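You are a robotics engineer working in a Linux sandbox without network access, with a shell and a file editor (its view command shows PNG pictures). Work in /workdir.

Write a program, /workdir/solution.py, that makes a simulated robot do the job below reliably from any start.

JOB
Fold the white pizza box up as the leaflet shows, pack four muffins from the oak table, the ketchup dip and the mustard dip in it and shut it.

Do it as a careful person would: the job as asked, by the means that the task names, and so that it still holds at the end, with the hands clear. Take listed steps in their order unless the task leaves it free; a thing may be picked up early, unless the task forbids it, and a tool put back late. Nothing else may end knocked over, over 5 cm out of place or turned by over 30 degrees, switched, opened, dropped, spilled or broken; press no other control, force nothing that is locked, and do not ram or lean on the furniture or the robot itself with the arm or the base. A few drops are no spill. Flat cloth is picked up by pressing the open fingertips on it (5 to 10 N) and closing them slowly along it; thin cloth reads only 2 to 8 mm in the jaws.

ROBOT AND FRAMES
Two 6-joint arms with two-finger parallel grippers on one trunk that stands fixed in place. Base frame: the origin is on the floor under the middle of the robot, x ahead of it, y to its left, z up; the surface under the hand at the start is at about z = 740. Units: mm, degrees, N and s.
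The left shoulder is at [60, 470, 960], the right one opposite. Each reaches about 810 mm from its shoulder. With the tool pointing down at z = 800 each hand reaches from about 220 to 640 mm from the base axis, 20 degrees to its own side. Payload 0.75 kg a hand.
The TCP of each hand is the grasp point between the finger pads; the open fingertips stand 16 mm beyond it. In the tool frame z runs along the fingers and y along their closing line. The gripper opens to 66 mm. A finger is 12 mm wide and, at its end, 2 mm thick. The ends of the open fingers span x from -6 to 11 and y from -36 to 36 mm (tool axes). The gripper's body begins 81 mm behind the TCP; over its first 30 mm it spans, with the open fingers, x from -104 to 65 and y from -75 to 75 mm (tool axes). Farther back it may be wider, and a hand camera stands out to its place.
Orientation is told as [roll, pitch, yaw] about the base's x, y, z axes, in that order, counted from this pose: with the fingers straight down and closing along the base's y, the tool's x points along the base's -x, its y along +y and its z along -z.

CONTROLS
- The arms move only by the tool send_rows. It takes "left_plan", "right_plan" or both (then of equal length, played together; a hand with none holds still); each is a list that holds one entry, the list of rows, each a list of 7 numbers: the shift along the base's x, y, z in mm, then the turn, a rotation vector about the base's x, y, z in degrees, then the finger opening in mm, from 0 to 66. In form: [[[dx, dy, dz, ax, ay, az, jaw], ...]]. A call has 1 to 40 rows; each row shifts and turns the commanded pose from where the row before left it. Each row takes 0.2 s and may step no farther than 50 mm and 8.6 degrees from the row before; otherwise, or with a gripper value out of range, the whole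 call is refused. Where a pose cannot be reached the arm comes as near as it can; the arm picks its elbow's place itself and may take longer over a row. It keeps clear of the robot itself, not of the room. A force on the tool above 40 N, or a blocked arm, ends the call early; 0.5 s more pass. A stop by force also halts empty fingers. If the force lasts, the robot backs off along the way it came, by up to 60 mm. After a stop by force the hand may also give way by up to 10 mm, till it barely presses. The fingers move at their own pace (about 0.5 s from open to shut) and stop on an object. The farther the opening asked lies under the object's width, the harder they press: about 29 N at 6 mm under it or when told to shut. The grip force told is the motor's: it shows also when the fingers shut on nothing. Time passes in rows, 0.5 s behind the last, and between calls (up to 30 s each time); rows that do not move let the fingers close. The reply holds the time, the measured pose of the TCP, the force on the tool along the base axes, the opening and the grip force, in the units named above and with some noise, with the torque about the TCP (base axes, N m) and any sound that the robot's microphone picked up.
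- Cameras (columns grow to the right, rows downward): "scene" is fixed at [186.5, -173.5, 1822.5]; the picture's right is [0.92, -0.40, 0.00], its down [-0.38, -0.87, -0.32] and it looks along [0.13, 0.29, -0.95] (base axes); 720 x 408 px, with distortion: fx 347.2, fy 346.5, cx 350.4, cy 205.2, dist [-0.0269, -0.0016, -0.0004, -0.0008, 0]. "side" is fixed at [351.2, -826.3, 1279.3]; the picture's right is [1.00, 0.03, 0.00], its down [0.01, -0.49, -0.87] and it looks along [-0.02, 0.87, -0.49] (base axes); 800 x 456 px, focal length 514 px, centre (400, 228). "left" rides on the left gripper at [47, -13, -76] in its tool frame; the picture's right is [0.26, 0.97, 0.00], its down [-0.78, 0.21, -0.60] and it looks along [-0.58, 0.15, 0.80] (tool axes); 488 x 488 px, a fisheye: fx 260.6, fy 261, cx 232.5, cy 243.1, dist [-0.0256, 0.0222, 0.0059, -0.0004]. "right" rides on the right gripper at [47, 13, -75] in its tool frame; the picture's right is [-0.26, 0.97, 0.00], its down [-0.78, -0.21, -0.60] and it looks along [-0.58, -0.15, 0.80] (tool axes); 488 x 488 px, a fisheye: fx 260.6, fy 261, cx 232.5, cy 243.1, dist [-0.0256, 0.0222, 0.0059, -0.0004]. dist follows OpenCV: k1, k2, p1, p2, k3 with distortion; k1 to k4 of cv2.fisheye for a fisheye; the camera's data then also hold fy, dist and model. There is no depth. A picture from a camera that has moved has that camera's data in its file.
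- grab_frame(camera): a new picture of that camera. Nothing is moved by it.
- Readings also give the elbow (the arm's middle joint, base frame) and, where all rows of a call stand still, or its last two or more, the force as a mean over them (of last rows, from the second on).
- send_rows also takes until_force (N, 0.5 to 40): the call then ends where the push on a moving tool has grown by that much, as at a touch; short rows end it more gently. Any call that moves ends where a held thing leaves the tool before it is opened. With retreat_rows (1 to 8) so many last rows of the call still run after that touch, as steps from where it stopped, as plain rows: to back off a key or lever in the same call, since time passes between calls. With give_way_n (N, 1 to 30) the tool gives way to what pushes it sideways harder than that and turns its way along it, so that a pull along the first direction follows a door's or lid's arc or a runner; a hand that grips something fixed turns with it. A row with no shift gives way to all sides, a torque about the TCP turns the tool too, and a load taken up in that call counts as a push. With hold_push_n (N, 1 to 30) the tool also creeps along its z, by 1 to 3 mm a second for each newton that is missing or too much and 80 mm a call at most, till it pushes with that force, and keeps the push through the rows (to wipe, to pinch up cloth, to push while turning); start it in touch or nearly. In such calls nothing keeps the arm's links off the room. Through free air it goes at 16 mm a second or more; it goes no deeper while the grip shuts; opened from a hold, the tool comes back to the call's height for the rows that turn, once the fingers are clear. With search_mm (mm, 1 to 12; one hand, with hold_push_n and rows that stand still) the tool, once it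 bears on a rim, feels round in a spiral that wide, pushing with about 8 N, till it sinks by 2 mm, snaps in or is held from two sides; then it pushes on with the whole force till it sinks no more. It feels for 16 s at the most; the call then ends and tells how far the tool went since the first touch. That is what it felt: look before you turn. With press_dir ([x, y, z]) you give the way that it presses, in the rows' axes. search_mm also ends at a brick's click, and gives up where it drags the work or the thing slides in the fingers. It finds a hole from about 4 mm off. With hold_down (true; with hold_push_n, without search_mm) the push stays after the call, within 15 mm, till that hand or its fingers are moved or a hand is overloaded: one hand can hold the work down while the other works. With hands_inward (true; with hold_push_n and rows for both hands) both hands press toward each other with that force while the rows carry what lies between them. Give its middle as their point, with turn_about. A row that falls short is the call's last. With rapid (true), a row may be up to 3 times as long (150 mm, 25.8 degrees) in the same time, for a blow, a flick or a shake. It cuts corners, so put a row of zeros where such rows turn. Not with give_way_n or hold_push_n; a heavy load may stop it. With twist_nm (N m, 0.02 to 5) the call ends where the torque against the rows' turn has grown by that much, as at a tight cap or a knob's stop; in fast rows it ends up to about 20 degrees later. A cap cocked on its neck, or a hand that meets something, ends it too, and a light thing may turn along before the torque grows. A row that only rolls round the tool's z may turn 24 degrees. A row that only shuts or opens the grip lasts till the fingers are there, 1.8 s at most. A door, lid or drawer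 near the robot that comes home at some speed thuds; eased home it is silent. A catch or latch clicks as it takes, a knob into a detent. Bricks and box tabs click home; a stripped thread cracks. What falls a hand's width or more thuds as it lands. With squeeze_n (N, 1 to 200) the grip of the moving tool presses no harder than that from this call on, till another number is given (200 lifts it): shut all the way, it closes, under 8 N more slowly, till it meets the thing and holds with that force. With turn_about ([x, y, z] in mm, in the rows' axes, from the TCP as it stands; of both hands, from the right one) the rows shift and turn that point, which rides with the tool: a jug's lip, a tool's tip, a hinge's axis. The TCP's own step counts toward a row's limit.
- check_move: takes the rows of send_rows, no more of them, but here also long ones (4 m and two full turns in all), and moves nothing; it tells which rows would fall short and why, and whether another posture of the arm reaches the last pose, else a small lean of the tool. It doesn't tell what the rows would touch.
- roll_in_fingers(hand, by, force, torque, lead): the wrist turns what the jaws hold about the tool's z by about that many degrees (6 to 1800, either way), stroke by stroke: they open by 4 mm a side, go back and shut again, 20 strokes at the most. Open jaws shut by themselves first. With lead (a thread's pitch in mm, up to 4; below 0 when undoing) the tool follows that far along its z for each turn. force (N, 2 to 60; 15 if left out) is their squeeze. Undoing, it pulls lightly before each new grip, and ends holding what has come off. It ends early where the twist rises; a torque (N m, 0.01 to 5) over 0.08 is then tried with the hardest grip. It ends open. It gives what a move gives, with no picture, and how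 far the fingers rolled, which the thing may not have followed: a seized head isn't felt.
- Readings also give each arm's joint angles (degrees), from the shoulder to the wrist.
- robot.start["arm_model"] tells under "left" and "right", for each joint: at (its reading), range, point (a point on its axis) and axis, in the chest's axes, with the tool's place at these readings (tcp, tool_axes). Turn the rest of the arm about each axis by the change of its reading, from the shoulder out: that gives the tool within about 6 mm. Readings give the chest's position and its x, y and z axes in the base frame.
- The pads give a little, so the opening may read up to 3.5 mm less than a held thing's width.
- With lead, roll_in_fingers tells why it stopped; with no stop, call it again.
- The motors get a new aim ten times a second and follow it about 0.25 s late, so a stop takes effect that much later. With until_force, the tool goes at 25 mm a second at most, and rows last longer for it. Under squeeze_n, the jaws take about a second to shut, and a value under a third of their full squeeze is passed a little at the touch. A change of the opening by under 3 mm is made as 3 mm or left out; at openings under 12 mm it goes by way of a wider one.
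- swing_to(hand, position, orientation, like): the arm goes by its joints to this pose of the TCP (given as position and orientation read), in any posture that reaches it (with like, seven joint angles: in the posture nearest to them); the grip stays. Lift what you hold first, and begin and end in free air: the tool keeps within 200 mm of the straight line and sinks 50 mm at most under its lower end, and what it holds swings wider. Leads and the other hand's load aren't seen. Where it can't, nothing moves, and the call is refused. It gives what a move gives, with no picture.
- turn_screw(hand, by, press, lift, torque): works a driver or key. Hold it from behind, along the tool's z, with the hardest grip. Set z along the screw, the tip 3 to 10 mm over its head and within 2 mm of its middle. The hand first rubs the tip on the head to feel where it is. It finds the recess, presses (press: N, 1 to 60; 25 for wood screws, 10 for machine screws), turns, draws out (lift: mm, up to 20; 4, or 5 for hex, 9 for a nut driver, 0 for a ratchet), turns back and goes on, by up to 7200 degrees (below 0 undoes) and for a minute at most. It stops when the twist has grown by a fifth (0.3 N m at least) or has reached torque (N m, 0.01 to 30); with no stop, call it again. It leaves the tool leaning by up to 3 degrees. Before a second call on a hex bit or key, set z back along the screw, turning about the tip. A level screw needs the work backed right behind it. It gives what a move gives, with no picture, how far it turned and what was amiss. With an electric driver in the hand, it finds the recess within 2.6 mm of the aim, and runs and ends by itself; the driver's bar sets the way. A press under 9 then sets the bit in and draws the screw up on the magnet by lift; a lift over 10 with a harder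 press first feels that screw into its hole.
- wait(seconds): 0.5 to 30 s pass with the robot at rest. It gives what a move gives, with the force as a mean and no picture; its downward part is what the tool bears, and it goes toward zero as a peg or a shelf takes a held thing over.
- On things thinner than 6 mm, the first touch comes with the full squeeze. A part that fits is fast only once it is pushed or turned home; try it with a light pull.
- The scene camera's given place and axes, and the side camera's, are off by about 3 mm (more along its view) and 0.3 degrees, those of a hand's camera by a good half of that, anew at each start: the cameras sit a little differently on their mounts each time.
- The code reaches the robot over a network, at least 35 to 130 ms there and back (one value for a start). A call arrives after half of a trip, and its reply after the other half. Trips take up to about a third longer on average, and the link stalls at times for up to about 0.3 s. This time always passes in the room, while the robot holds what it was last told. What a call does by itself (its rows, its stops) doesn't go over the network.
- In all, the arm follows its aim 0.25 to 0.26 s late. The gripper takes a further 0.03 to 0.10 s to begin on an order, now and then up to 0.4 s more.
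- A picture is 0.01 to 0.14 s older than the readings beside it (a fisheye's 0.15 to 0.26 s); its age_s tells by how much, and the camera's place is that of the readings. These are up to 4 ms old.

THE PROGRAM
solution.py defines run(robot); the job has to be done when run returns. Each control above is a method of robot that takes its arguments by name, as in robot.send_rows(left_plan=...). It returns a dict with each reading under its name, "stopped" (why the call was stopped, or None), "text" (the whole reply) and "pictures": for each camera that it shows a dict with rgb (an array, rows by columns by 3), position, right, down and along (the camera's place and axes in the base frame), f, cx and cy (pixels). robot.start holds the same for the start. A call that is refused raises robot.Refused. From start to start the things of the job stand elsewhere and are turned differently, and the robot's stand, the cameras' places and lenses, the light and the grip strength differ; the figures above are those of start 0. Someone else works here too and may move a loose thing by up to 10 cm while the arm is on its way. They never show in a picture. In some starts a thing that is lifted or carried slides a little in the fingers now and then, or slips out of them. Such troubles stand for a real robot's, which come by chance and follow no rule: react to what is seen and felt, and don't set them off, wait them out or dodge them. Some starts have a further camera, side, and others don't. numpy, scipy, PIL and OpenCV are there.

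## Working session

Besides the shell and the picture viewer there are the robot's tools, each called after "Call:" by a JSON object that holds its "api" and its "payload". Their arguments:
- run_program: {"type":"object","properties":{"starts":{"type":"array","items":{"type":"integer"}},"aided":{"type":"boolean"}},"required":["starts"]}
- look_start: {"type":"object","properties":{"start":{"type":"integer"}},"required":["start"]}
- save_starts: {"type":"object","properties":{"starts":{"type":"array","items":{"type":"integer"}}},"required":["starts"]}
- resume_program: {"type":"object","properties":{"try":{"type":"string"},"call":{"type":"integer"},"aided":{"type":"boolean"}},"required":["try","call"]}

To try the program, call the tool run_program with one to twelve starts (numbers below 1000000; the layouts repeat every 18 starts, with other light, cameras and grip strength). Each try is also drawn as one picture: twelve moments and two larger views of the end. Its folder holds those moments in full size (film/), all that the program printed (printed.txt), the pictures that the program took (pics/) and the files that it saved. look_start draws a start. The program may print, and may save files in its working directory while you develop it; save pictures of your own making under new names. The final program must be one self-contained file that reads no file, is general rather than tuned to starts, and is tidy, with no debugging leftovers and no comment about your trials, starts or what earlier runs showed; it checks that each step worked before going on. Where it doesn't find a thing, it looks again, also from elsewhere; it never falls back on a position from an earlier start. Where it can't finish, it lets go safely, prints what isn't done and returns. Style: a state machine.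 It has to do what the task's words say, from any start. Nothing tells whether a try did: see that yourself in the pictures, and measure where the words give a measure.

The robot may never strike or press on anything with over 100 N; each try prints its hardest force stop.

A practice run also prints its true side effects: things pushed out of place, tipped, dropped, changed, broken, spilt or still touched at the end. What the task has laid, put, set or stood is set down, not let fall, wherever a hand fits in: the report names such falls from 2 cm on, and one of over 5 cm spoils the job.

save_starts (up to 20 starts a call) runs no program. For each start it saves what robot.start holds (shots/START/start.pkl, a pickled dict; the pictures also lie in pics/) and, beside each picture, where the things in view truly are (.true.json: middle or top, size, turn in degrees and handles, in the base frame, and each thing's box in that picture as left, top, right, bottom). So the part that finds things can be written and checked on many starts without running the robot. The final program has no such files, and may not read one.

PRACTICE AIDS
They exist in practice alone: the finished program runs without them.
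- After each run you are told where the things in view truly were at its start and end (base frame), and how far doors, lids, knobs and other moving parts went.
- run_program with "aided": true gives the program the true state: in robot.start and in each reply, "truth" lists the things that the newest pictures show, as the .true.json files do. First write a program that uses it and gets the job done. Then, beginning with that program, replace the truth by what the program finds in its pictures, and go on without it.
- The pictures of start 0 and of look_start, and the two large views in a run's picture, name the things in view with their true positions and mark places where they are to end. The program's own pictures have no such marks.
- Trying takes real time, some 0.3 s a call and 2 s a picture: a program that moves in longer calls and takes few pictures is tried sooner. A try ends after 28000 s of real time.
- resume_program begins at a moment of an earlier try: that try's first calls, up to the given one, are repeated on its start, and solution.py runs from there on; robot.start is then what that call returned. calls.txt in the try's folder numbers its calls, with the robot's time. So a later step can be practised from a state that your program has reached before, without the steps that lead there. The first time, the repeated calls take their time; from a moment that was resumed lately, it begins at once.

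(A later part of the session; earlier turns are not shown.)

```bash
cd /workdir; python3 - <<'E'
import json,pickle
for s in range(18):
    t=json.load(open(f'/workdir/shots/{s}/pics/000_scene.true.json'))['things']
    d=pickle.load(open(f'/workdir/shots/{s}/start.pkl','rb'))
    if s==0: print(d.keys(), d['pictures'].keys())
    P=d['pictures']
    print(s,d['left_position'],d['right_position'],d['chest position'],P['scene']['position'], P['side']['position'] if 'side' in P else None)
    for x in t:
        if x['name'] in('white pizza box','white pizza box inside','muffin','ketchup dip','mustard dip'): print('   ',x['name'],x.get('centre',x.get('top')),x['size'],x['yaw'],end=';')
        elif 'white pizza' not in x['name']: print('   ??',x)
    print()
E
```

```text
dict_keys(['stopped', 'text', 'time_s', 'left_position', 'left_orientation', 'left_force', 'left_ft_torque', 'left_width', 'left_finger_force', 'left_joint angles', 'left_elbow', 'right_position', 'right_orientation', 'right_force', 'right_ft_torque', 'right_width', 'right_finger_force', 'right_joint angles', 'right_elbow', 'chest position', 'chest axes', 'pictures', 'arm_model']) dict_keys(['scene', 'right', 'left', 'side'])
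0 [342.9, 318.0, 1064.5] [354.0, 6.7, 979.0] [0.0, 0.0, 960.1] [ 186.5 -173.5 1822.5] [ 351.2 -826.3 1279.3]
    white pizza box [354.0, 143.0, 741.0] [183.0, 193.0, 3.0] 165.0;    muffin [364.0, 443.0, 756.0] [48.0, 48.0, 32.0] 12.0;    white pizza box inside [353.0, 141.0, 743.0] [156.0, 156.0] 165.0;    muffin [558.0, 417.0, 756.0] [48.0, 48.0, 32.0] 88.0;    muffin [282.0, 470.0, 756.0] [48.0, 48.0, 32.0] -60.0;    muffin [441.0, 409.0, 756.0] [48.0, 48.0, 32.0] 64.0;    ketchup dip [370.0, -350.0, 755.0] [51.0, 51.0, 31.0] 75.0;    mustard dip [498.0, -168.0, 755.0] [51.0, 51.0, 31.0] -37.0;
1 [362.4, 209.6, 1041.1] [337.8, -104.8, 1017.9] [-0.1, 0.2, 959.9] [  34.8  -96.9 1863.5] [ 341.4  862.2 1142.4]
    white pizza box [326.0, -14.0, 741.0] [183.0, 193.0, 3.0] 169.0;    muffin [348.0, 310.0, 756.0] [48.0, 48.0, 32.0] 7.0;    white pizza box inside [326.0, -15.0, 743.0] [156.0, 156.0] 169.0;    muffin [493.0, 322.0, 756.0] [48.0, 48.0, 32.0] 79.0;    muffin [260.0, 289.0, 756.0] [48.0, 48.0, 32.0] -43.0;    muffin [420.0, 300.0, 756.0] [48.0, 48.0, 32.0] 77.0;    ketchup dip [595.0, -409.0, 755.0] [51.0, 51.0, 31.0] -39.0;    mustard dip [434.0, -567.0, 755.0] [51.0, 51.0, 31.0] 48.0;
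2 [375.6, 318.2, 1041.8] [352.0, -38.1, 1018.7] [-0.0, -0.0, 959.9] [ -14.3   86.  2225. ] [ 140.7 1286.9 1346.2]
    white pizza box [343.0, 114.0, 741.0] [183.0, 193.0, 3.0] -145.0;    muffin [529.0, 298.0, 756.0] [48.0, 48.0, 32.0] 81.0;    white pizza box inside [344.0, 113.0, 743.0] [156.0, 156.0] -145.0;    muffin [357.0, 425.0, 756.0] [48.0, 48.0, 32.0] 19.0;    muffin [276.0, 454.0, 756.0] [48.0, 48.0, 32.0] -16.0;    muffin [530.0, 465.0, 756.0] [48.0, 48.0, 32.0] 105.0;    ketchup dip [343.0, -387.0, 755.0] [51.0, 51.0, 31.0] -171.0;    mustard dip [521.0, -446.0, 755.0] [51.0, 51.0, 31.0] -43.0;
3 [341.4, 95.6, 1012.8] [370.9, -192.9, 1027.2] [-0.1, -0.1, 960.0] [-154.2  -55.4 2131.5] [-281.4  520.4 1273.6]
    white pizza box [397.0, -93.0, 741.0] [183.0, 193.0, 3.0] 168.0;    muffin [253.0, 158.0, 756.0] [48.0, 48.0, 32.0] -21.0;    white pizza box inside [397.0, -94.0, 743.0] [156.0, 156.0] 168.0;    muffin [251.0, 236.0, 756.0] [48.0, 48.0, 32.0] -14.0;    muffin [428.0, 232.0, 756.0] [48.0, 48.0, 32.0] 82.0;    muffin [563.0, 242.0, 756.0] [48.0, 48.0, 32.0] 133.0;    ketchup dip [576.0, -496.0, 755.0] [51.0, 51.0, 31.0] 85.0;    mustard dip [487.0, -502.0, 755.0] [51.0, 51.0, 31.0] -18.0;
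4 [358.1, 327.7, 1009.7] [286.1, -46.7, 1061.8] [-0.0, -0.1, 959.8] [ 155.2   44.9 1873.8] [  81.   874.8 1207.6]
    white pizza box [400.0, 115.0, 741.0] [183.0, 193.0, 3.0] 175.0;    muffin [606.0, 378.0, 756.0] [48.0, 48.0, 32.0] 129.0;    white pizza box inside [400.0, 113.0, 743.0] [156.0, 156.0] 175.0;    muffin [495.0, 370.0, 756.0] [48.0, 48.0, 32.0] 60.0;    muffin [330.0, 407.0, 756.0] [48.0, 48.0, 32.0] -29.0;    muffin [416.0, 418.0, 756.0] [48.0, 48.0, 32.0] 14.0;    ketchup dip [380.0, -469.0, 755.0] [51.0, 51.0, 31.0] 65.0;    mustard dip [643.0, -231.0, 755.0] [51.0, 51.0, 31.0] -150.0;
5 [321.0, 149.9, 1065.3] [324.5, -142.7, 1051.3] [-0.1, 0.0, 959.8] [ 263.  -248.3 1807.5] [  84.4 -966.2 1078.4]
    white pizza box [401.0, -60.0, 741.0] [183.0, 193.0, 3.0] -178.0;    muffin [404.0, 212.0, 756.0] [48.0, 48.0, 32.0] 18.0;    white pizza box inside [401.0, -62.0, 743.0] [156.0, 156.0] -178.0;    muffin [663.0, 143.0, 756.0] [48.0, 48.0, 32.0] 95.0;    muffin [322.0, 257.0, 756.0] [48.0, 48.0, 32.0] -54.0;    muffin [407.0, 297.0, 756.0] [48.0, 48.0, 32.0] 29.0;    ketchup dip [584.0, -420.0, 755.0] [51.0, 51.0, 31.0] -91.0;    mustard dip [389.0, -519.0, 755.0] [51.0, 51.0, 31.0] -53.0;
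6 [262.9, 123.5, 1074.3] [359.3, -213.0, 988.3] [-0.0, -0.1, 960.0] [ 240.7   61.4 1834.5] [ 106.9  761.5 1165. ]
    white pizza box [452.0, -42.0, 741.0] [183.0, 193.0, 3.0] -157.0;    muffin [406.0, 318.0, 756.0] [48.0, 48.0, 32.0] -16.0;    white pizza box inside [452.0, -43.0, 743.0] [156.0, 156.0] -157.0;    muffin [320.0, 248.0, 756.0] [48.0, 48.0, 32.0] -38.0;    muffin [605.0, 174.0, 756.0] [48.0, 48.0, 32.0] 95.0;    muffin [491.0, 292.0, 756.0] [48.0, 48.0, 32.0] 85.0;    ketchup dip [466.0, -539.0, 755.0] [51.0, 51.0, 31.0] 125.0;    mustard dip [361.0, -521.0, 755.0] [51.0, 51.0, 31.0] -153.0;
7 [356.7, 217.8, 1042.3] [329.0, -131.0, 995.8] [0.1, -0.0, 960.1] [   2.8 -251.2 2137.8] [ 296.2  740.2 1303.6]
    white pizza box [427.0, 12.0, 741.0] [183.0, 193.0, 3.0] 170.0;    muffin [497.0, 316.0, 756.0] [48.0, 48.0, 32.0] 43.0;    white pizza box inside [426.0, 10.0, 743.0] [156.0, 156.0] 170.0;    muffin [667.0, 250.0, 756.0] [48.0, 48.0, 32.0] 84.0;    muffin [414.0, 299.0, 756.0] [48.0, 48.0, 32.0] -7.0;    muffin [313.0, 298.0, 756.0] [48.0, 48.0, 32.0] -37.0;    ketchup dip [508.0, -447.0, 755.0] [51.0, 51.0, 31.0] 77.0;    mustard dip [554.0, -552.0, 755.0] [51.0, 51.0, 31.0] 59.0;
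8 [330.8, 126.4, 1025.0] [330.5, -127.0, 1012.6] [0.2, 0.2, 960.1] [ -11.1  145.1 2133.1] [   27.8 -1373.4  1287.6]
    white pizza box [405.0, -1.0, 741.0] [183.0, 193.0, 3.0] 140.0;    muffin [349.0, 233.0, 756.0] [48.0, 48.0, 32.0] 25.0;    white pizza box inside [404.0, -2.0, 743.0] [156.0, 156.0] 140.0;    muffin [549.0, 245.0, 756.0] [48.0, 48.0, 32.0] 92.0;    muffin [445.0, 265.0, 756.0] [48.0, 48.0, 32.0] 67.0;    muffin [242.0, 238.0, 756.0] [48.0, 48.0, 32.0] -39.0;    ketchup dip [500.0, -440.0, 755.0] [51.0, 51.0, 31.0] -43.0;    mustard dip [482.0, -595.0, 755.0] [51.0, 51.0, 31.0] -84.0;
9 [330.3, 305.3, 1009.4] [346.2, -70.9, 974.0] [-0.1, 0.1, 960.0] [ 122.4  -17.1 1878.3] [ -66.3 1226.4 1306.3]
    white pizza box [429.0, 92.0, 741.0] [183.0, 193.0, 3.0] 176.0;    muffin [238.0, 367.0, 756.0] [48.0, 48.0, 32.0] -42.0;    white pizza box inside [429.0, 90.0, 743.0] [156.0, 156.0] 176.0;    muffin [571.0, 343.0, 756.0] [48.0, 48.0, 32.0] 78.0;    muffin [442.0, 392.0, 756.0] [48.0, 48.0, 32.0] 61.0;    muffin [368.0, 365.0, 756.0] [48.0, 48.0, 32.0] 8.0;    ketchup dip [501.0, -332.0, 755.0] [51.0, 51.0, 31.0] -119.0;    mustard dip [326.0, -380.0, 755.0] [51.0, 51.0, 31.0] 131.0;
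10 [353.0, 225.3, 1071.5] [344.5, -81.1, 969.2] [0.0, 0.1, 960.0] [ 132.4  -82.2 1854.8] [ 265.7  909.9 1149.4]
    white pizza box [347.0, 45.0, 741.0] [183.0, 193.0, 3.0] -151.0;    muffin [393.0, 314.0, 756.0] [48.0, 48.0, 32.0] 35.0;    white pizza box inside [348.0, 44.0, 743.0] [156.0, 156.0] -151.0;    muffin [618.0, 333.0, 756.0] [48.0, 48.0, 32.0] 116.0;    muffin [364.0, 424.0, 756.0] [48.0, 48.0, 32.0] 2.0;    muffin [268.0, 350.0, 756.0] [48.0, 48.0, 32.0] -39.0;    ketchup dip [316.0, -349.0, 755.0] [51.0, 51.0, 31.0] 68.0;    mustard dip [390.0, -469.0, 755.0] [51.0, 51.0, 31.0] -54.0;
11 [334.7, 116.0, 1003.7] [340.4, -97.1, 1015.0] [-0.0, 0.0, 960.0] [ 761.3   -8.  1791.4] [   6.5 -920.7 1290.1]
    white pizza box [459.0, -15.0, 741.0] [183.0, 193.0, 3.0] -170.0;    muffin [497.0, 273.0, 756.0] [48.0, 48.0, 32.0] 61.0;    white pizza box inside [460.0, -17.0, 743.0] [156.0, 156.0] -170.0;    muffin [684.0, 236.0, 756.0] [48.0, 48.0, 32.0] 75.0;    muffin [301.0, 244.0, 756.0] [48.0, 48.0, 32.0] -57.0;    muffin [381.0, 267.0, 756.0] [48.0, 48.0, 32.0] 14.0;    ketchup dip [300.0, -363.0, 755.0] [51.0, 51.0, 31.0] 75.0;    mustard dip [444.0, -500.0, 755.0] [51.0, 51.0, 31.0] -125.0;
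12 [420.1, 373.8, 1040.7] [289.6, -17.2, 1068.1] [0.1, 0.0, 960.0] [ 138.4   -3.3 1868.7] [ 133.  -936.3 1171.8]
    white pizza box [385.0, 121.0, 741.0] [183.0, 193.0, 3.0] -164.0;    muffin [571.0, 278.0, 756.0] [48.0, 48.0, 32.0] 50.0;    white pizza box inside [385.0, 119.0, 743.0] [156.0, 156.0] -164.0;    muffin [573.0, 392.0, 756.0] [48.0, 48.0, 32.0] 145.0;    muffin [393.0, 402.0, 756.0] [48.0, 48.0, 32.0] 9.0;    muffin [299.0, 394.0, 756.0] [48.0, 48.0, 32.0] -26.0;    ketchup dip [334.0, -292.0, 755.0] [51.0, 51.0, 31.0] -6.0;    mustard dip [317.0, -419.0, 755.0] [51.0, 51.0, 31.0] 23.0;
13 [377.0, 276.6, 1073.9] [284.1, -59.4, 1047.6] [-0.1, -0.1, 960.0] [  32.9    8.3 1843.9] [  94.1  891.  1067. ]
    white pizza box [332.0, 71.0, 741.0] [183.0, 193.0, 3.0] 159.0;    muffin [538.0, 335.0, 756.0] [48.0, 48.0, 32.0] 98.0;    white pizza box inside [332.0, 69.0, 743.0] [156.0, 156.0] 159.0;    muffin [426.0, 337.0, 756.0] [48.0, 48.0, 32.0] 51.0;    muffin [331.0, 352.0, 756.0] [48.0, 48.0, 32.0] -3.0;    muffin [257.0, 330.0, 756.0] [48.0, 48.0, 32.0] -13.0;    ketchup dip [346.0, -394.0, 755.0] [51.0, 51.0, 31.0] 49.0;    mustard dip [468.0, -444.0, 755.0] [51.0, 51.0, 31.0] 124.0;
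14 [363.4, 206.3, 1007.6] [281.5, -69.8, 1058.6] [-0.1, 0.1, 960.0] [ -78.3   91.9 2147.9] [ 264.9 1190.8 1338. ]
    white pizza box [373.0, -10.0, 741.0] [183.0, 193.0, 3.0] -168.0;    muffin [585.0, 283.0, 756.0] [48.0, 48.0, 32.0] 94.0;    white pizza box inside [374.0, -12.0, 743.0] [156.0, 156.0] -168.0;    muffin [302.0, 253.0, 756.0] [48.0, 48.0, 32.0] -33.0;    muffin [389.0, 353.0, 756.0] [48.0, 48.0, 32.0] 36.0;    muffin [285.0, 335.0, 756.0] [48.0, 48.0, 32.0] 7.0;    ketchup dip [244.0, -380.0, 755.0] [51.0, 51.0, 31.0] 104.0;    mustard dip [349.0, -485.0, 755.0] [51.0, 51.0, 31.0] -155.0;
15 [323.4, 717.5, 966.5] [325.9, -137.9, 1039.5] [-0.1, 0.0, 960.0] [ 158.6   30.3 1981.5] [   88.9 -1240.1  1361.6]
    white pizza box [422.0, -30.0, 741.0] [183.0, 193.0, 3.0] -173.0;    muffin [662.0, 255.0, 756.0] [48.0, 48.0, 32.0] 113.0;    white pizza box inside [422.0, -31.0, 743.0] [156.0, 156.0] -173.0;    muffin [457.0, 275.0, 756.0] [48.0, 48.0, 32.0] 17.0;    muffin [367.0, 313.0, 756.0] [48.0, 48.0, 32.0] -43.0;    muffin [585.0, 175.0, 756.0] [48.0, 48.0, 32.0] 77.0;    ketchup dip [619.0, -491.0, 755.0] [51.0, 51.0, 31.0] -178.0;    mustard dip [541.0, -443.0, 755.0] [51.0, 51.0, 31.0] 104.0;
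16 [398.4, 265.8, 1028.7] [283.9, -59.4, 1059.0] [-0.0, -0.2, 960.1] [ -81.8   -2.5 2146.6] [  70.4  834.1 1091.5]
    white pizza box [460.0, 38.0, 741.0] [183.0, 193.0, 3.0] 172.0;    muffin [617.0, 272.0, 756.0] [48.0, 48.0, 32.0] 129.0;    white pizza box inside [460.0, 37.0, 743.0] [156.0, 156.0] 172.0;    muffin [265.0, 222.0, 756.0] [48.0, 48.0, 32.0] -3.0;    muffin [256.0, 363.0, 756.0] [48.0, 48.0, 32.0] -19.0;    muffin [419.0, 312.0, 756.0] [48.0, 48.0, 32.0] 56.0;    ketchup dip [356.0, -483.0, 755.0] [51.0, 51.0, 31.0] -23.0;    mustard dip [440.0, -423.0, 755.0] [51.0, 51.0, 31.0] 85.0;
17 [364.2, 206.3, 976.2] [285.7, -47.7, 1051.3] [0.1, 0.1, 959.9] [ 214.8  107.5 1832.8] [  37.1  836.9 1175.1]
    white pizza box [457.0, 71.0, 741.0] [183.0, 193.0, 3.0] -180.0;    muffin [312.0, 313.0, 756.0] [48.0, 48.0, 32.0] -53.0;    white pizza box inside [457.0, 69.0, 743.0] [156.0, 156.0] -180.0;    muffin [704.0, 323.0, 756.0] [48.0, 48.0, 32.0] 96.0;    muffin [404.0, 383.0, 756.0] [48.0, 48.0, 32.0] -13.0;    muffin [494.0, 354.0, 756.0] [48.0, 48.0, 32.0] 61.0;    ketchup dip [364.0, -384.0, 755.0] [51.0, 51.0, 31.0] 158.0;    mustard dip [603.0, -382.0, 755.0] [51.0, 51.0, 31.0] 103.0;
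```

View /workdir/tmp/scenes0.png

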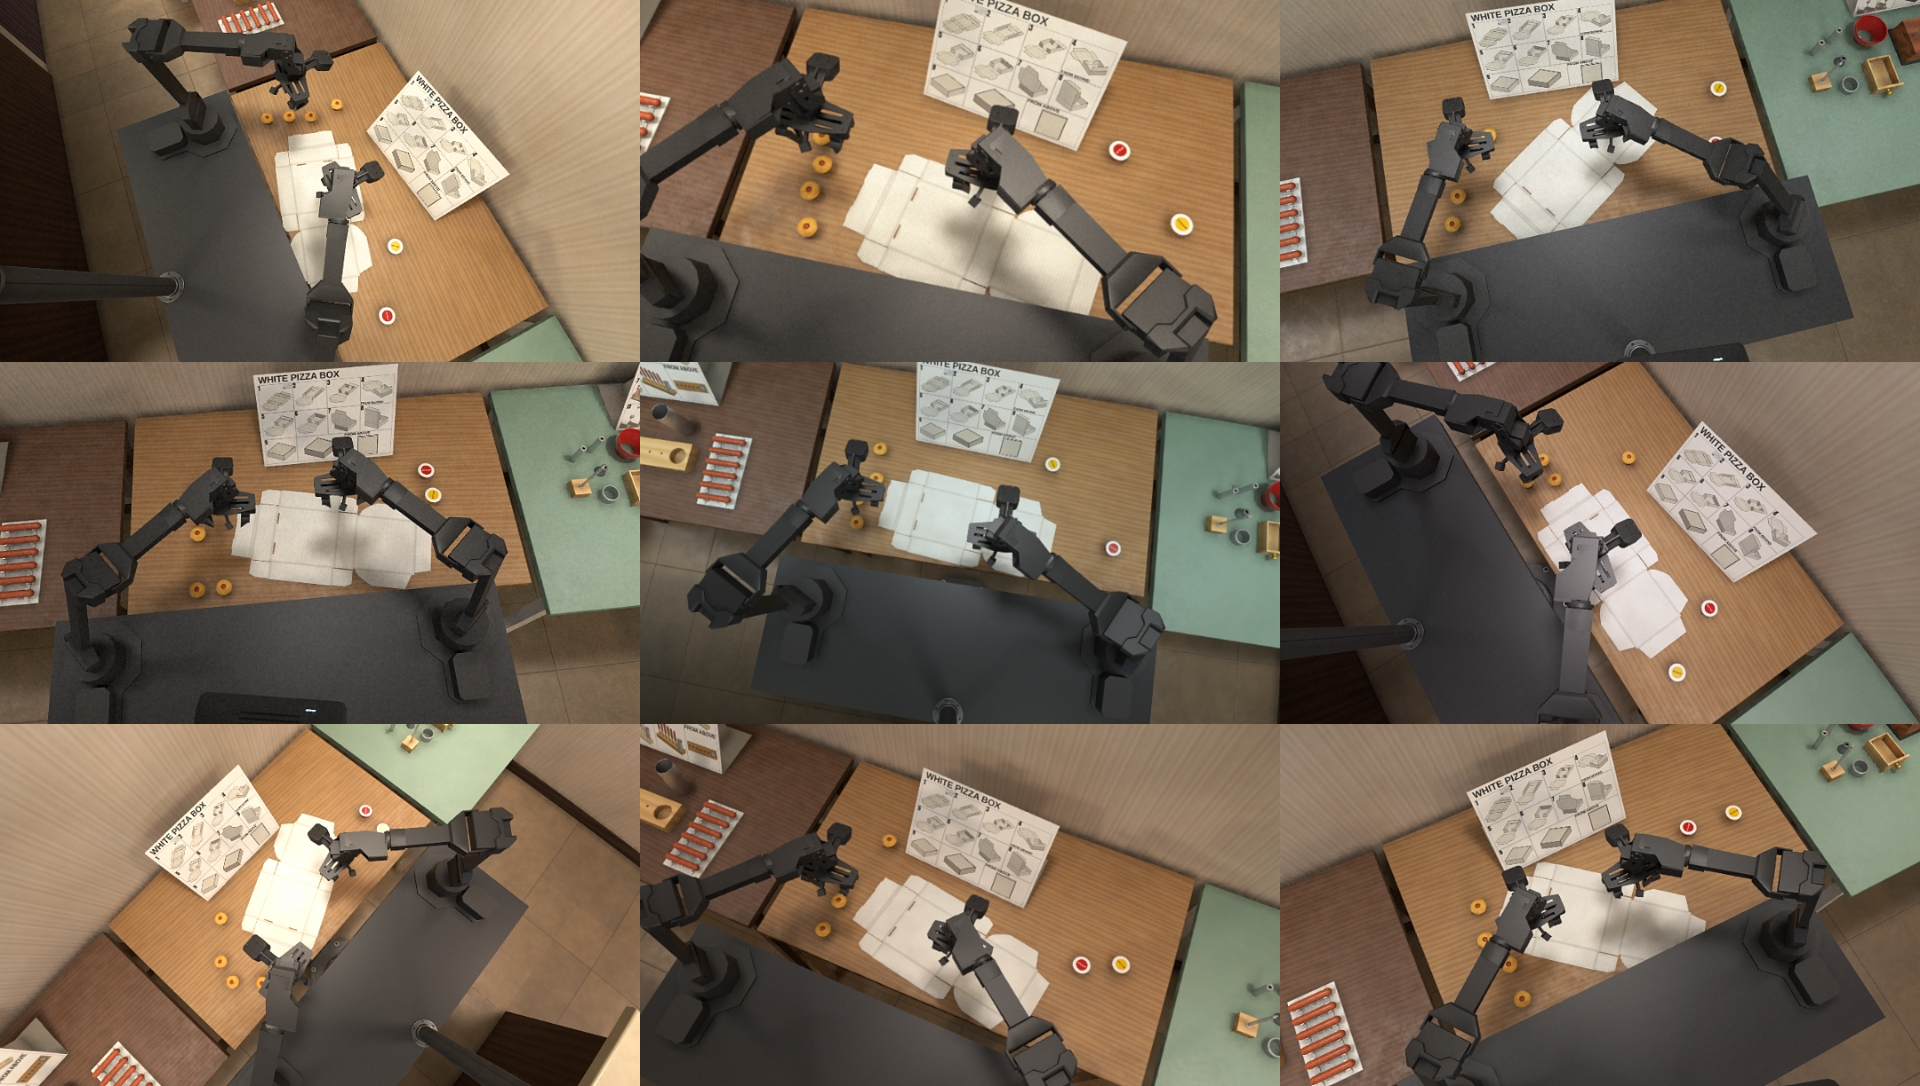

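View /workdir/tmp/scenes1.png

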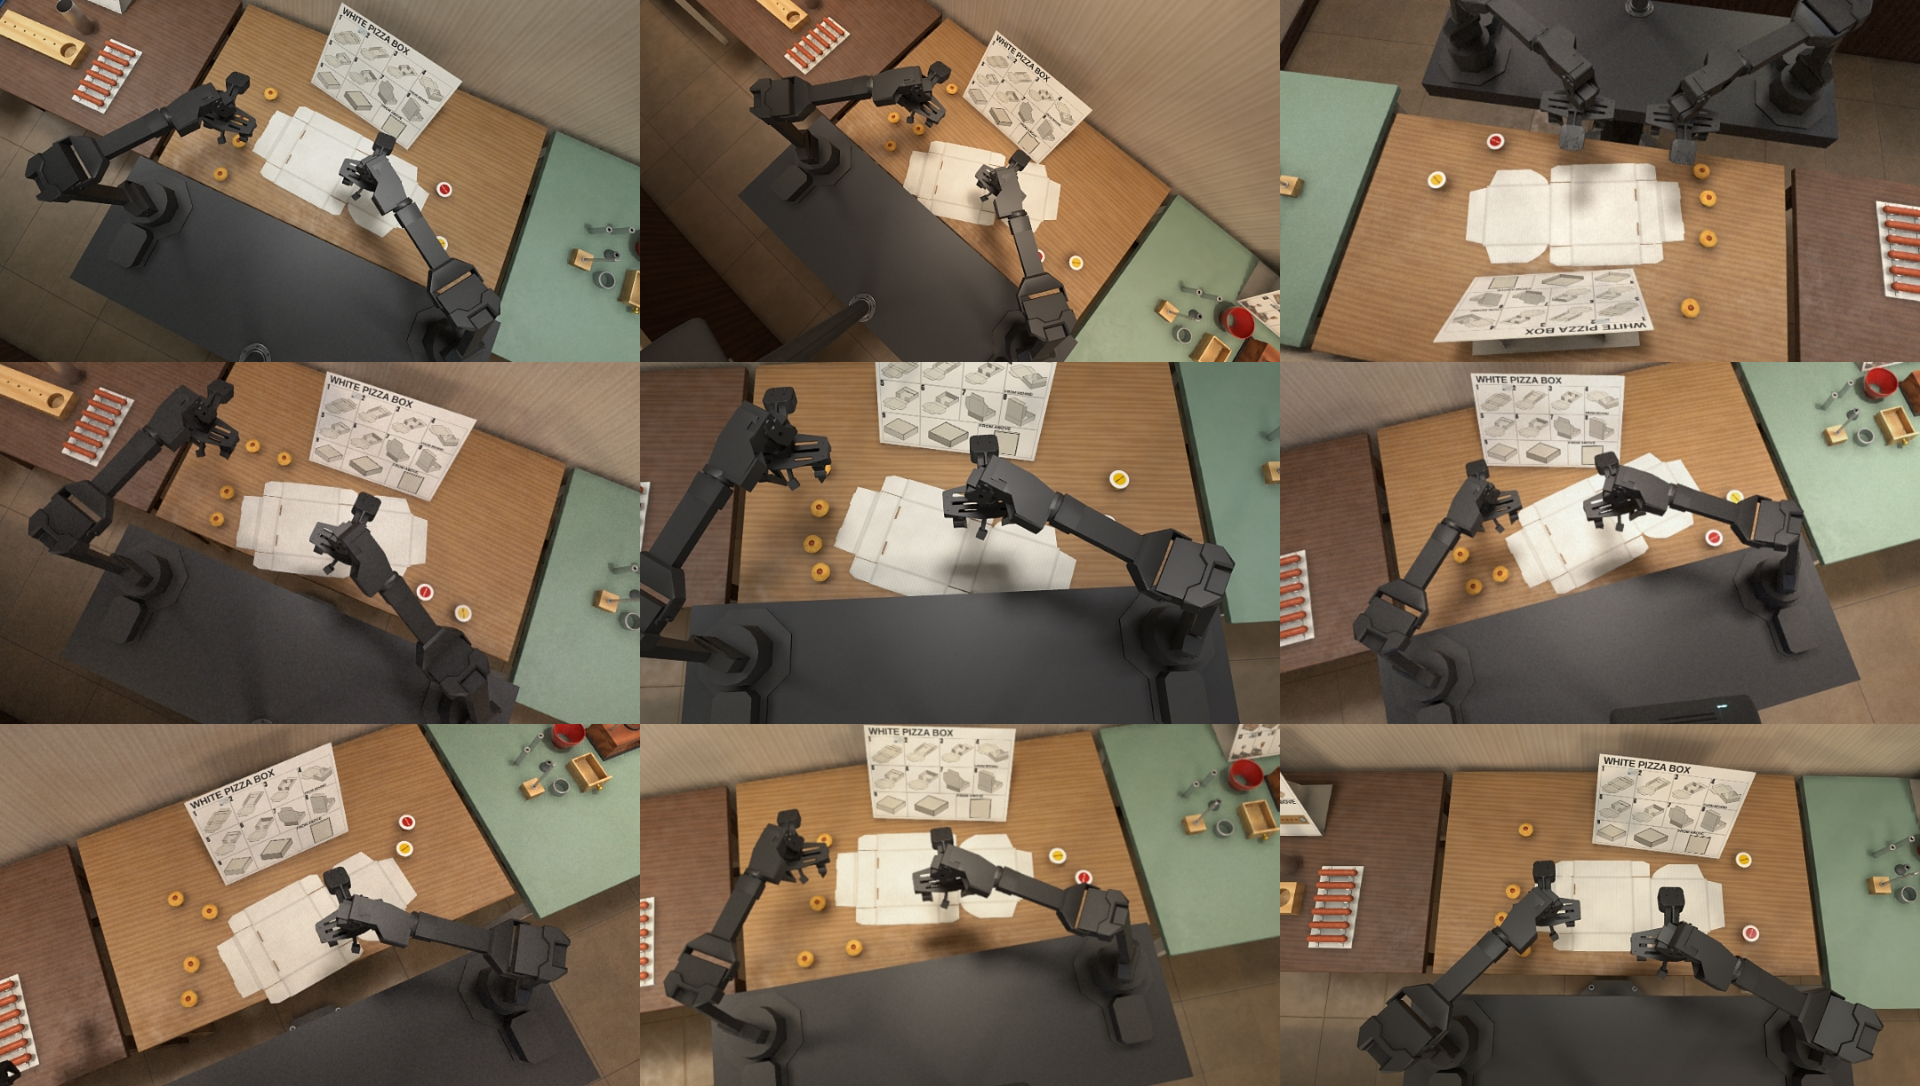

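```bash
cd /workdir; cat > solution.py <<'E'
import numpy as np, cv2, pickle
from scipy.spatial.transform import Rotation as Rot
R0=np.diag([-1.,1,-1])
def ori2R(o): return Rot.from_euler('xyz',o,degrees=True).as_matrix()@R0
def R2ori(R): return Rot.from_matrix(R@R0.T).as_euler('xyz',degrees=True)
class B:
    def __init__(s,robot):
        s.r=robot; s.last=robot.start
        s.p={h:np.array(robot.start[h+'_position']) for h in('left','right')}
        s.R={h:ori2R(robot.start[h+'_orientation']) for h in('left','right')}
        s.j={h:66. for h in s.p}
    def go(s,h,p,o,j=None,step=40,**k):
        R=ori2R(o); p=np.array(p,float)
        if j is not None: s.j[h]=j
        rv=Rot.from_matrix(R@s.R[h].T).as_rotvec(degrees=True); d=p-s.p[h]
        n=int(max(1,np.ceil(np.linalg.norm(d)/step),np.ceil(np.linalg.norm(rv)/8)))
        rows=[[*(d/n),*(rv/n),s.j[h]]]*n
        r=s.r.send_rows(**{h+'_plan':[[list(map(float,x)) for x in rows]]},**k)
        s.p[h]=p; s.R[h]=R; s.last=r
        print(h,'cmd',p,o,'got',r[h+'_position'],r[h+'_orientation'],r[h+'_force'],r['stopped'],r['time_s'],list(r['pictures']))
        return r
def run(robot):
    b=B(robot)
    r=b.go('right',[350,-400,1000],[0,0,0]); print(r['text'])
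    r=b.go('left',[400,200,1000],[0,0,0]); print(r['text'])
    r=robot.grab_frame(camera='scene'); print(r['text'], r.keys())
    for y in (150,60,-20):
        b.go('left',[520,y,930],[0,-25,-30])
        robot.grab_frame(camera='left')
    b.go('left',[520,60,1010],[0,-25,-30])
    robot.grab_frame(camera='left')
    b.go('left',[520,150,1010],[0,-25,-30])
    robot.grab_frame(camera='left')
    b.go('left',[300,300,900],[0,20,-15])
    robot.grab_frame(camera='left')
    b.go('left',[300,200,850],[0,20,-15])
    robot.grab_frame(camera='left')
    r=robot.wait(seconds=1); print(r['text'])
    r=robot.check_move(left_plan=[[[400,-400,0,0,0,0,66]]]); print(r)
E
```

```text
(no output)
```

Call:
{"api": "run_program", "payload": {"starts": [0], "aided": true}}

```text
start 0: the program ran to its end; ended at 17 s after 19 calls; force stops 0; side effects: none; picture: runs/002_start0/film.png
truly, at the start (base frame, mm): white pizza box middle [354.0, 143.0, 741.0], turned 165.0 degrees; muffin middle [364.0, 443.0, 756.0], turned 12.0 degrees; white pizza box inside top [353.0, 141.0, 743.0], turned 165.0 degrees; muffin middle [558.0, 417.0, 756.0], turned 88.0 degrees; muffin middle [282.0, 470.0, 756.0], turned -60.0 degrees; muffin middle [441.0, 409.0, 756.0], turned 64.0 degrees; ketchup dip middle [370.0, -350.0, 755.0], turned 75.0 degrees; mustard dip middle [498.0, -168.0, 755.0], turned -37.0 degrees; white pizza box back wall middle [321.0, 22.0, 741.0], turned to -0.0 degrees (shut 90.0, open 0.0); white pizza box left back ear middle [437.0, -7.0, 741.0], turned to 0.0 degrees (shut 90.0, open 0.0); white pizza box lid middle [289.0, -94.0, 741.0], turned to 0.0 degrees (shut 90.0, open 0.0); white pizza box left lid wing middle [394.0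, -127.0, 741.0], turned to 0.0 degrees (shut 90.0, open 0.0); white pizza box left side middle [470.0, 111.0, 741.0], turned to 0.0 degrees (shut 90.0, open 0.0); white pizza box right back ear middle [206.0, 56.0, 741.0], turned to 0.0 degrees (shut 90.0, open 0.0); white pizza box right lid wing middle [183.0, -69.0, 741.0], turned to 0.0 degrees (shut 90.0, open 0.0); white pizza box right side middle [238.0, 174.0, 741.0], turned to 0.0 degrees (shut 90.0, open 0.0)
truly, at the end (base frame, mm): white pizza box middle [354.0, 143.0, 741.0], turned 165.0 degrees; muffin middle [364.0, 443.0, 756.0], turned 12.0 degrees; white pizza box inside top [353.0, 141.0, 743.0], turned 165.0 degrees; muffin middle [558.0, 417.0, 756.0], turned 88.0 degrees; muffin middle [282.0, 470.0, 756.0], turned -60.0 degrees; muffin middle [441.0, 409.0, 756.0], turned 64.0 degrees; ketchup dip middle [370.0, -350.0, 755.0], turned 75.0 degrees; mustard dip middle [498.0, -168.0, 755.0], turned -37.0 degrees; white pizza box right side middle [238.0, 174.0, 741.0], turned to 0.0 degrees (shut 90.0, open 0.0); white pizza box right front ear middle [270.0, 292.0, 741.0], turned to -0.0 degrees (shut 90.0, open 0.0); white pizza box front wall middle [387.0, 263.0, 741.0], turned to -0.0 degrees (shut 90.0, open 0.0); white pizza box wall top middle [395.0, 294.0, 741.0], turned to -0.0 degrees (shut 90.0, open 0.0); white pizza box inner wall middle [404.0, 324.0, 741.0], turned to -0.0 degrees (shut 90.0, open 0.0); white pizza box right back ear middle [206.0, 56.0, 741.0], turned to 0.0 degrees (shut 90.0, open 0.0); white pizza box back wall middle [321.0, 22.0, 741.0], turned to -0.0 degrees (shut 90.0, open 0.0); white pizza box left side middle [470.0, 111.0, 741.0], turned to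 0.0 degrees (shut 90.0, open 0.0)
truly, parts that move: white pizza box back wall turns from 90 (shut) to 0 (open) degrees: -0 at the start, -0 to -0 on the way, -0 at the end; white pizza box left back ear turns from 90 (shut) to 0 (open) degrees: 0 at the start, 0 to 0 on the way, 0 at the end; white pizza box lid turns from 90 (shut) to 0 (open) degrees: 0 at the start, 0 to 0 on the way, 0 at the end; white pizza box left lid wing turns from 90 (shut) to 0 (open) degrees: 0 at the start, 0 to 0 on the way, 0 at the end; white pizza box left side turns from 90 (shut) to 0 (open) degrees: 0 at the start, 0 to 0 on the way, 0 at the end; white pizza box right back ear turns from 90 (shut) to 0 (open) degrees: 0 at the start, 0 to 0 on the way, 0 at the end; white pizza box right lid wing turns from 90 (shut) to 0 (open) degrees: 0 at the start, 0 to 0 on the way, 0 at the end; white pizza box right side turns from 90 (shut) to 0 (open) degrees: 0 at the start, 0 to 0 on the way, 0 at the end
0, 32.0], 'yaw': 12.0, 'tilt': 0, 'foot_top_z': [740.0, 772.0]}, {'name': 'white pizza box inside', 'top': [353.0, 141.0, 743.0], 'size': [156.0, 156.0], 'yaw': 165.0}, {'name': 'muffin', 'centre': [558.0, 417.0, 756.0], 'size': [48.0, 48.0, 32.0], 'yaw': 88.0, 'tilt': 0, 'foot_top_z': [740.0, 772.0]}, {'name': 'muffin', 'centre': [282.0, 470.0, 756.0], 'size': [48.0, 48.0, 32.0], 'yaw': -60.0, 'tilt': 0, 'foot_top_z': [740.0, 772.0]}, {'name': 'muffin', 'centre': [441.0, 409.0, 756.0], 'size': [48.0, 48.0, 32.0], 'yaw': 64.0, 'tilt': 0, 'foot_top_z': [740.0, 772.0]}, {'name': 'ketchup dip', 'centre': [370.0, -350.0, 755.0], 'size': [51.0, 51.0, 31.0], 'yaw': 75.0, 'tilt': 0, 'foot_top_z': [740.0, 771.0]}, {'name': 'mustard dip', 'centre': [498.0, -168.0, 755.0], 'size': [51.0, 51.0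, 31.0], 'yaw': -37.0, 'tilt': 0, 'foot_top_z': [740.0, 771.0]}, {'name': 'white pizza box right side', 'centre': [238.0, 174.0, 741.0], 'moves': 'turns', 'axis': [0.26, 0.96, 0.0], 'pivot': [266.0, 167.0, 741.0], 'now': 0.0, 'shut_open': [90.0, 0.0]}, {'name': 'white pizza box right front ear', 'centre': [270.0, 292.0, 741.0], 'handles': [[281.0, 313.0, 741.0]], 'moves': 'turns', 'axis': [0.96, -0.26, 0.0], 'pivot': [262.0, 264.0, 741.0], 'now': -0.0, 'shut_open': [90.0, 0.0]}, {'name': 'white pizza box front wall', 'centre': [387.0, 263.0, 741.0], 'moves': 'turns', 'axis': [0.96, -0.26, 0.0], 'pivot': [379.0, 236.0, 741.0], 'now': -0.0, 'shut_open': [90.0, 0.0]}, {'name': 'white pizza box wall top', 'centre': [395.0, 294.0, 741.0], 'moves': 'turns', 'axis': [0.96, -0.26, 0.0], 'pivot': [394.0, 291.0, 741.0], 'now': -0.0, 'shut_open': [90.0, 0.0]}, {'name': 'white pizza box inner wall', 'centre': [404.0, 324.0, 741.0], 'handles': [[409.0, 344.0, 741.0]], 'moves': 'turns', 'axis': [0.96, -0.26, 0.0], 'pivot': [396.0, 297.0, 741.0], 'now': -0.0, 'shut_open': [90.0, 0.0]}, {'name': 'white pizza box right back ear', 'centre': [206.0, 56.0, 741.0], 'handles': [[204.0, 33.0, 741.0]], 'moves': 'turns', 'axis': [-0.96, 0.26, 0.0], 'pivot': [213.0, 84.0, 741.0], 'now': 0.0, 'shut_open': [90.0, 0.0]}, {'name': 'white pizza box back wall', 'centre': [321.0, 22.0, 741.0], 'moves': 'turns', 'axis': [-0.96, 0.26, 0.0], 'pivot': [328.0, 49.0, 741.0], 'now': -0.0, 'shut_open': [90.0, 0.0]}, {'name': 'white pizza box left side', 'centre': [470.0, 111.0, 741.0], 'moves': 'turns', 'axis': [-0.26, -0.96, 0.0], 'pivot': [442.0, 118.0, 741.0], 'now': 0.0, 'shut_open': [90.0, 0.0]}], 'pictures': {}}
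```

```bash
cd /workdir; ls -R runs/002_start0; cut -c1-700 runs/002_start0/printed.txt | grep -v "^truth"; cat runs/002_start0/calls.txt | cut -c1-200
```

```text
runs/002_start0:
calls.txt
film
film.png
pics
printed.txt
solution.py

runs/002_start0/film:
00_0s.png
01_0s.png
02_4s.png
03_4s.png
04_4s.png
05_10s.png
06_10s.png
07_17s.png
08_17s.png
09_17s.png
10_17s.png
11_17s.png

runs/002_start0/pics:
000_left.json
000_left.png
000_right.json
000_right.png
000_scene.json
000_scene.png
000_side.json
000_side.png
003_scene.json
003_scene.png
005_left.json
005_left.png
007_left.json
007_left.png
009_left.json
009_left.png
012_left.json
012_left.png
014_left.json
014_left.png
016_left.json
016_left.png
018_left.json
018_left.png
right cmd [ 350. -400. 1000.] [0, 0, 0] got [349.9, -397.9, 1005.8] [0.7, 0.4, 0.1] [6.8, 1.1, 0.3] None 2.9 []
time_s: 2.9
left_position: [342.8, 318.0, 1064.4]
left_orientation: [0.3, 0.3, -0.1]
left_force: [0.8, -0.6, 0.7]
left_ft_torque: [0.03, 0.07, 0.01]
left_width: 65.9
left_finger_force: 0.1
left_joint angles: [28.3, -7.0, 0.0, 97.2, -0.1, 90.3, 28.2]
left_elbow: [80.1, 459.1, 1265.1]
right_position: [349.9, -397.9, 1005.8]
right_orientation: [0.7, 0.4, 0.1]
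right_force: [6.8, 1.1, 0.3]
right_ft_torque: [-0.01, -0.24, -0.03]
right_width: 65.9
right_finger_force: 0.0
right_joint angles: [13.4, -10.1, 0.0, 111.7, 0.8, 78.7, 13.2]
right_elbow: [66.0, -469.0, 1266.0]
right joints allow a turn about the tool's z of: [160.0, -180.0]
chest position: [0.0, 0.0, 960.1]
chest axes: [[1.0, 0.0, 0.0], [0.0, 1.0, 0.0], [0.0, 0.0, 1.0]]
left cmd [ 400.  200. 1000.] [0, 0, 0] got [399.1, 205.5, 1001.1] [0.2, 0.1, 0.1] [-7.4, 6.5, -2.1] None 4.3 []
time_s: 4.3
left_position: [399.1, 205.5, 1001.1]
left_orientation: [0.2, 0.1, 0.1]
left_force: [-7.4, 6.5, -2.1]
left_ft_torque: [0.2, 0.21, -0.03]
left_width: 65.9
left_finger_force: 0.1
left_joint angles: [38.0, 14.5, 0.0, 82.2, -0.1, 83.6, 38.0]
left_elbow: [164.9, 388.0, 1236.0]
right_position: [349.3, -399.4, 1005.9]
right_orientation: [0.8, 0.4, -0.1]
right_force: [6.2, 2.5, 0.2]
right_ft_torque: [0.0, -0.21, -0.02]
right_width: 65.9
right_finger_force: 0.1
right_joint angles: [13.1, -10.3, 0.0, 111.9, 0.9, 78.7, 13.0]
right_elbow: [65.1, -469.0, 1266.1]
left joints allow a turn about the tool's z of: [210.0, -130.0]
chest position: [0.0, 0.0, 960.1]
chest axes: [[1.0, 0.0, 0.0], [0.0, 1.0, 0.0], [0.0, 0.0, 1.0]]
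taken dict_keys(['stopped', 'text', 'taken', 'truth', 'pictures'])
left cmd [520. 150. 930.] [0, -25, -30] got [516.5, 152.0, 924.4] [-0.2, -24.2, -29.9] [-10.3, 6.6, 0.2] None 6.1 []
left cmd [520.  60. 930.] [0, -25, -30] got [516.7, 65.0, 925.2] [-0.4, -24.5, -30.1] [-10.7, 9.8, -2.2] None 7.4 []
left cmd [520. -20. 930.] [0, -25, -30] got [517.7, -15.3, 923.1] [-0.2, -24.5, -30.2] [-5.5, 6.7, 0.0] None 8.8 []
left cmd [ 520.   60. 1010.] [0, -25, -30] got [518.1, 61.3, 983.7] [0.3, -22.6, -30.2] [14.8, -14.3, 3.7] None 10.2 []
left cmd [ 520.  150. 1010.] [0, -25, -30] got [520.3, 147.9, 987.0] [-0.1, -22.6, -30.0] [12.3, -9.0, 1.8] None 11.4 []
left cmd [300. 300. 900.] [0, 20, -15] got [297.8, 300.8, 896.1] [0.2, 20.7, -15.1] [6.8, -4.6, -2.6] None 13.7 []
left cmd [300. 200. 850.] [0, 20, -15] got [292.8, 207.6, 854.0] [0.2, 20.3, -14.8] [-5.8, 6.8, 1.2] None 14.9 []
time_s: 16.6
left_position: [292.8, 205.8, 853.1]
left_orientation: [0.1, 20.2, -14.8]
left_force: [-4.9, 5.7, 2.0]
left_mean force: [-5.82, 6.11, 1.46]
left_ft_torque: [0.11, 0.11, -0.09]
left_width: 65.9
left_finger_force: 0.1
left_joint angles: [43.3, 22.1, 0.0, 103.6, 9.9, 72.5, 24.0]
left_elbow: [182.0, 355.1, 1215.8]
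right_position: [347.8, -400.0, 1006.0]
right_orientation: [0.8, 0.5, -0.2]
right_force: [3.7, 1.3, -0.2]
right_mean force: [4.1, 1.16, -0.47]
right_ft_torque: [-0.01, -0.08, -0.05]
right_width: 65.9
right_finger_force: 0.1
right_joint angles: [13.1, -10.5, 0.0, 112.1, 0.9, 78.8, 13.0]
right_elbow: [64.0, -469.0, 1266.1]
chest position: [0.0, 0.0, 960.1]
chest axes: [[1.0, 0.0, 0.0], [0.0, 1.0, 0.0], [0.0, 0.0, 1.0]]
{'stopped': None, 'text': 'left hand would fall short: row 1 (row 1: joint 2 at its end (1 is at the shoulder); short by 381.0 mm and 0.0 degrees; no clear posture reaches the last pose from here)', 'left hand would fall short': 'row 1 (row 1: joint 2 at its end (1 is at the shoulder); short by 381.0 mm and 0.0 degrees; no clear posture reaches the last pose from here)', 'truth': [{'name': 'white pizza box', 'centre': [354.0, 143.0, 741.0], 'size': [183.0, 193.0, 3.0], 'yaw': 165.0, 'tilt': 0, 'foot_top_z': [740.0, 743.0]}, {'name': 'muffin', 'centre': [364.0, 443.0, 756.0], 'size': [48.0, 48.0, 32.0], 'yaw': 12.0, 'tilt': 0, 'foot_top_z': [740.0, 772.0]}, {'name': 'white pizza box inside', 
1 2.9 s send_rows
2 4.3 s send_rows
3 4.3 s grab_frame
4 6.1 s send_rows
5 6.2 s grab_frame
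6 7.4 s send_rows
7 7.5 s grab_frame
8 8.8 s send_rows
9 8.8 s grab_frame
10 10.2 s send_rows
11 10.2 s grab_frame
12 11.4 s send_rows
13 11.5 s grab_frame
14 13.7 s send_rows
15 13.7 s grab_frame
16 14.9 s send_rows
17 15.0 s grab_frame
18 16.6 s wait
19 16.6 s check_move
```

```bash
cd /workdir; cat > mont.py <<'E'
#!/usr/bin/env python3
# mont.py out cols scale files...
import sys,cv2,numpy as np,os
out,cols,sc=sys.argv[1],int(sys.argv[2]),float(sys.argv[3])
ims=[]
for f in sys.argv[4:]:
    im=cv2.imread(f); im=cv2.resize(im,None,fx=sc,fy=sc,interpolation=cv2.INTER_CUBIC if sc>1 else cv2.INTER_AREA)
    cv2.putText(im,os.path.basename(f)[:-4],(3,14),0,0.5,(0,255,255),1); ims.append(im)
H=max(i.shape[0] for i in ims);W=max(i.shape[1] for i in ims)
rows=-(-len(ims)//cols)
M=np.zeros((rows*H,cols*W,3),np.uint8)
for k,i in enumerate(ims): M[k//cols*H:k//cols*H+i.shape[0],k%cols*W:k%cols*W+i.shape[1]]=i
cv2.imwrite(out,M)
E
chmod +x mont.py; ./mont.py tmp/m.png 3 1.0 runs/002_start0/pics/0{05,07,09,12,16,18}_left.png
```

```text
(no output)
```

View /workdir/tmp/m.png

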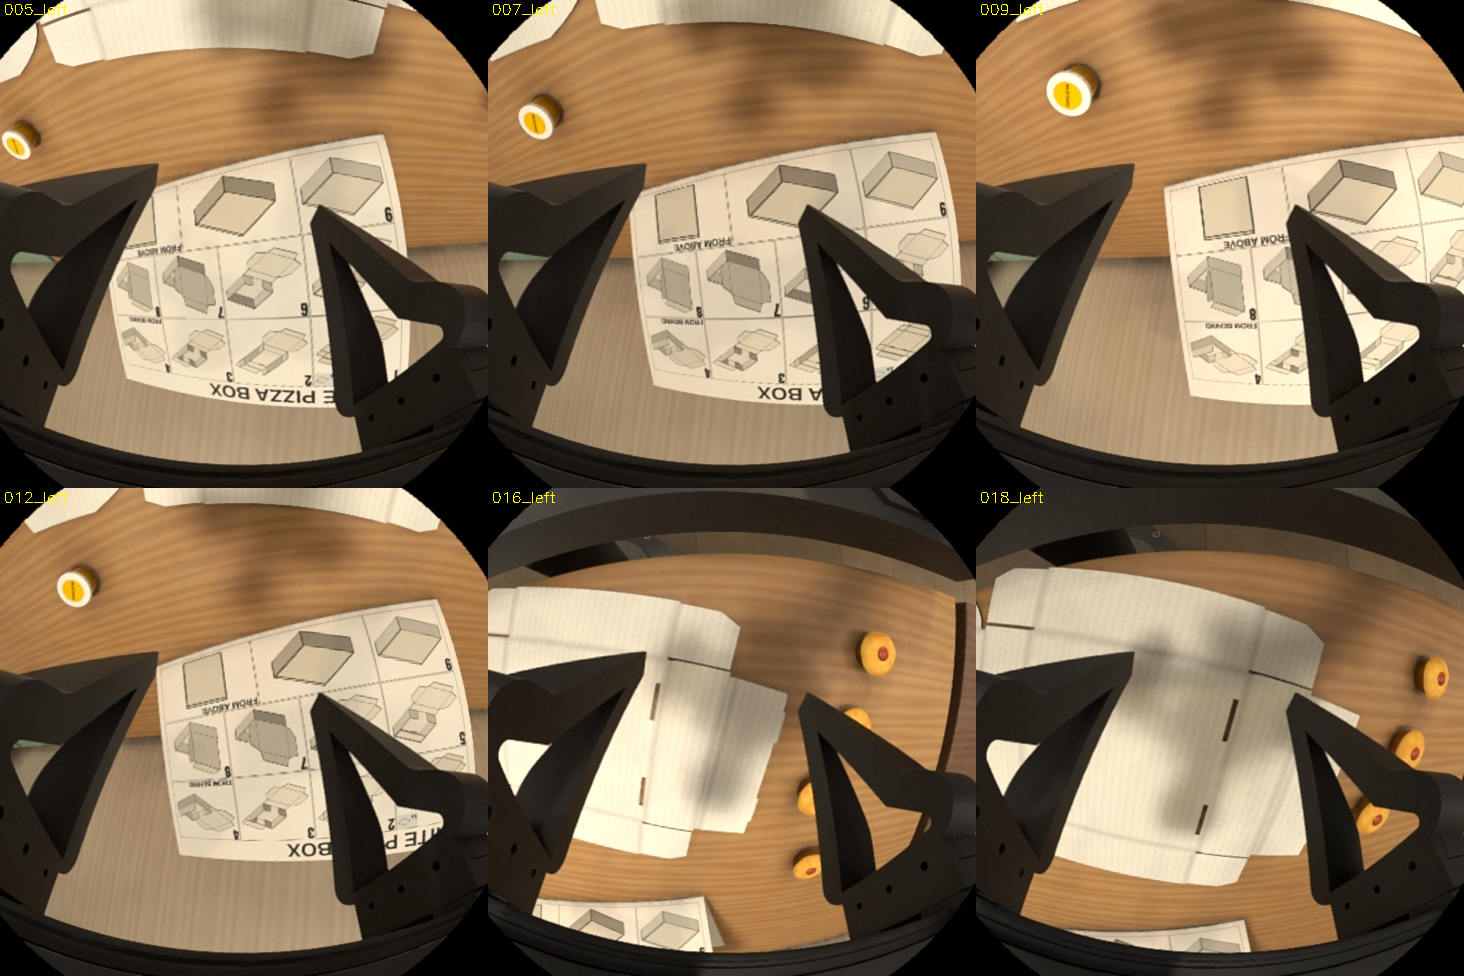

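```bash
cd /workdir; python3 - <<'E'
import cv2,numpy as np
a=cv2.imread('runs/002_start0/pics/005_left.png')[120:420,100:420][::-1,::-1]
b=cv2.imread('runs/002_start0/pics/007_left.png')[120:420,130:488][::-1,::-1]
c=cv2.imread('runs/002_start0/pics/009_left.png')[120:420,180:488][::-1,::-1]
d=cv2.imread('shots/1/pics/000_scene.png')[0:180,310:560]
f=lambda i,s:cv2.resize(np.ascontiguousarray(i),None,fx=s,fy=s,interpolation=cv2.INTER_CUBIC)
cv2.imwrite('tmp/a.png',f(a,3));cv2.imwrite('tmp/b.png',f(c,3));cv2.imwrite('tmp/d.png',f(d,5))
E
./mont.py tmp/m.png 2 1.0 tmp/a.png tmp/b.png
```

```text
(no output)
```

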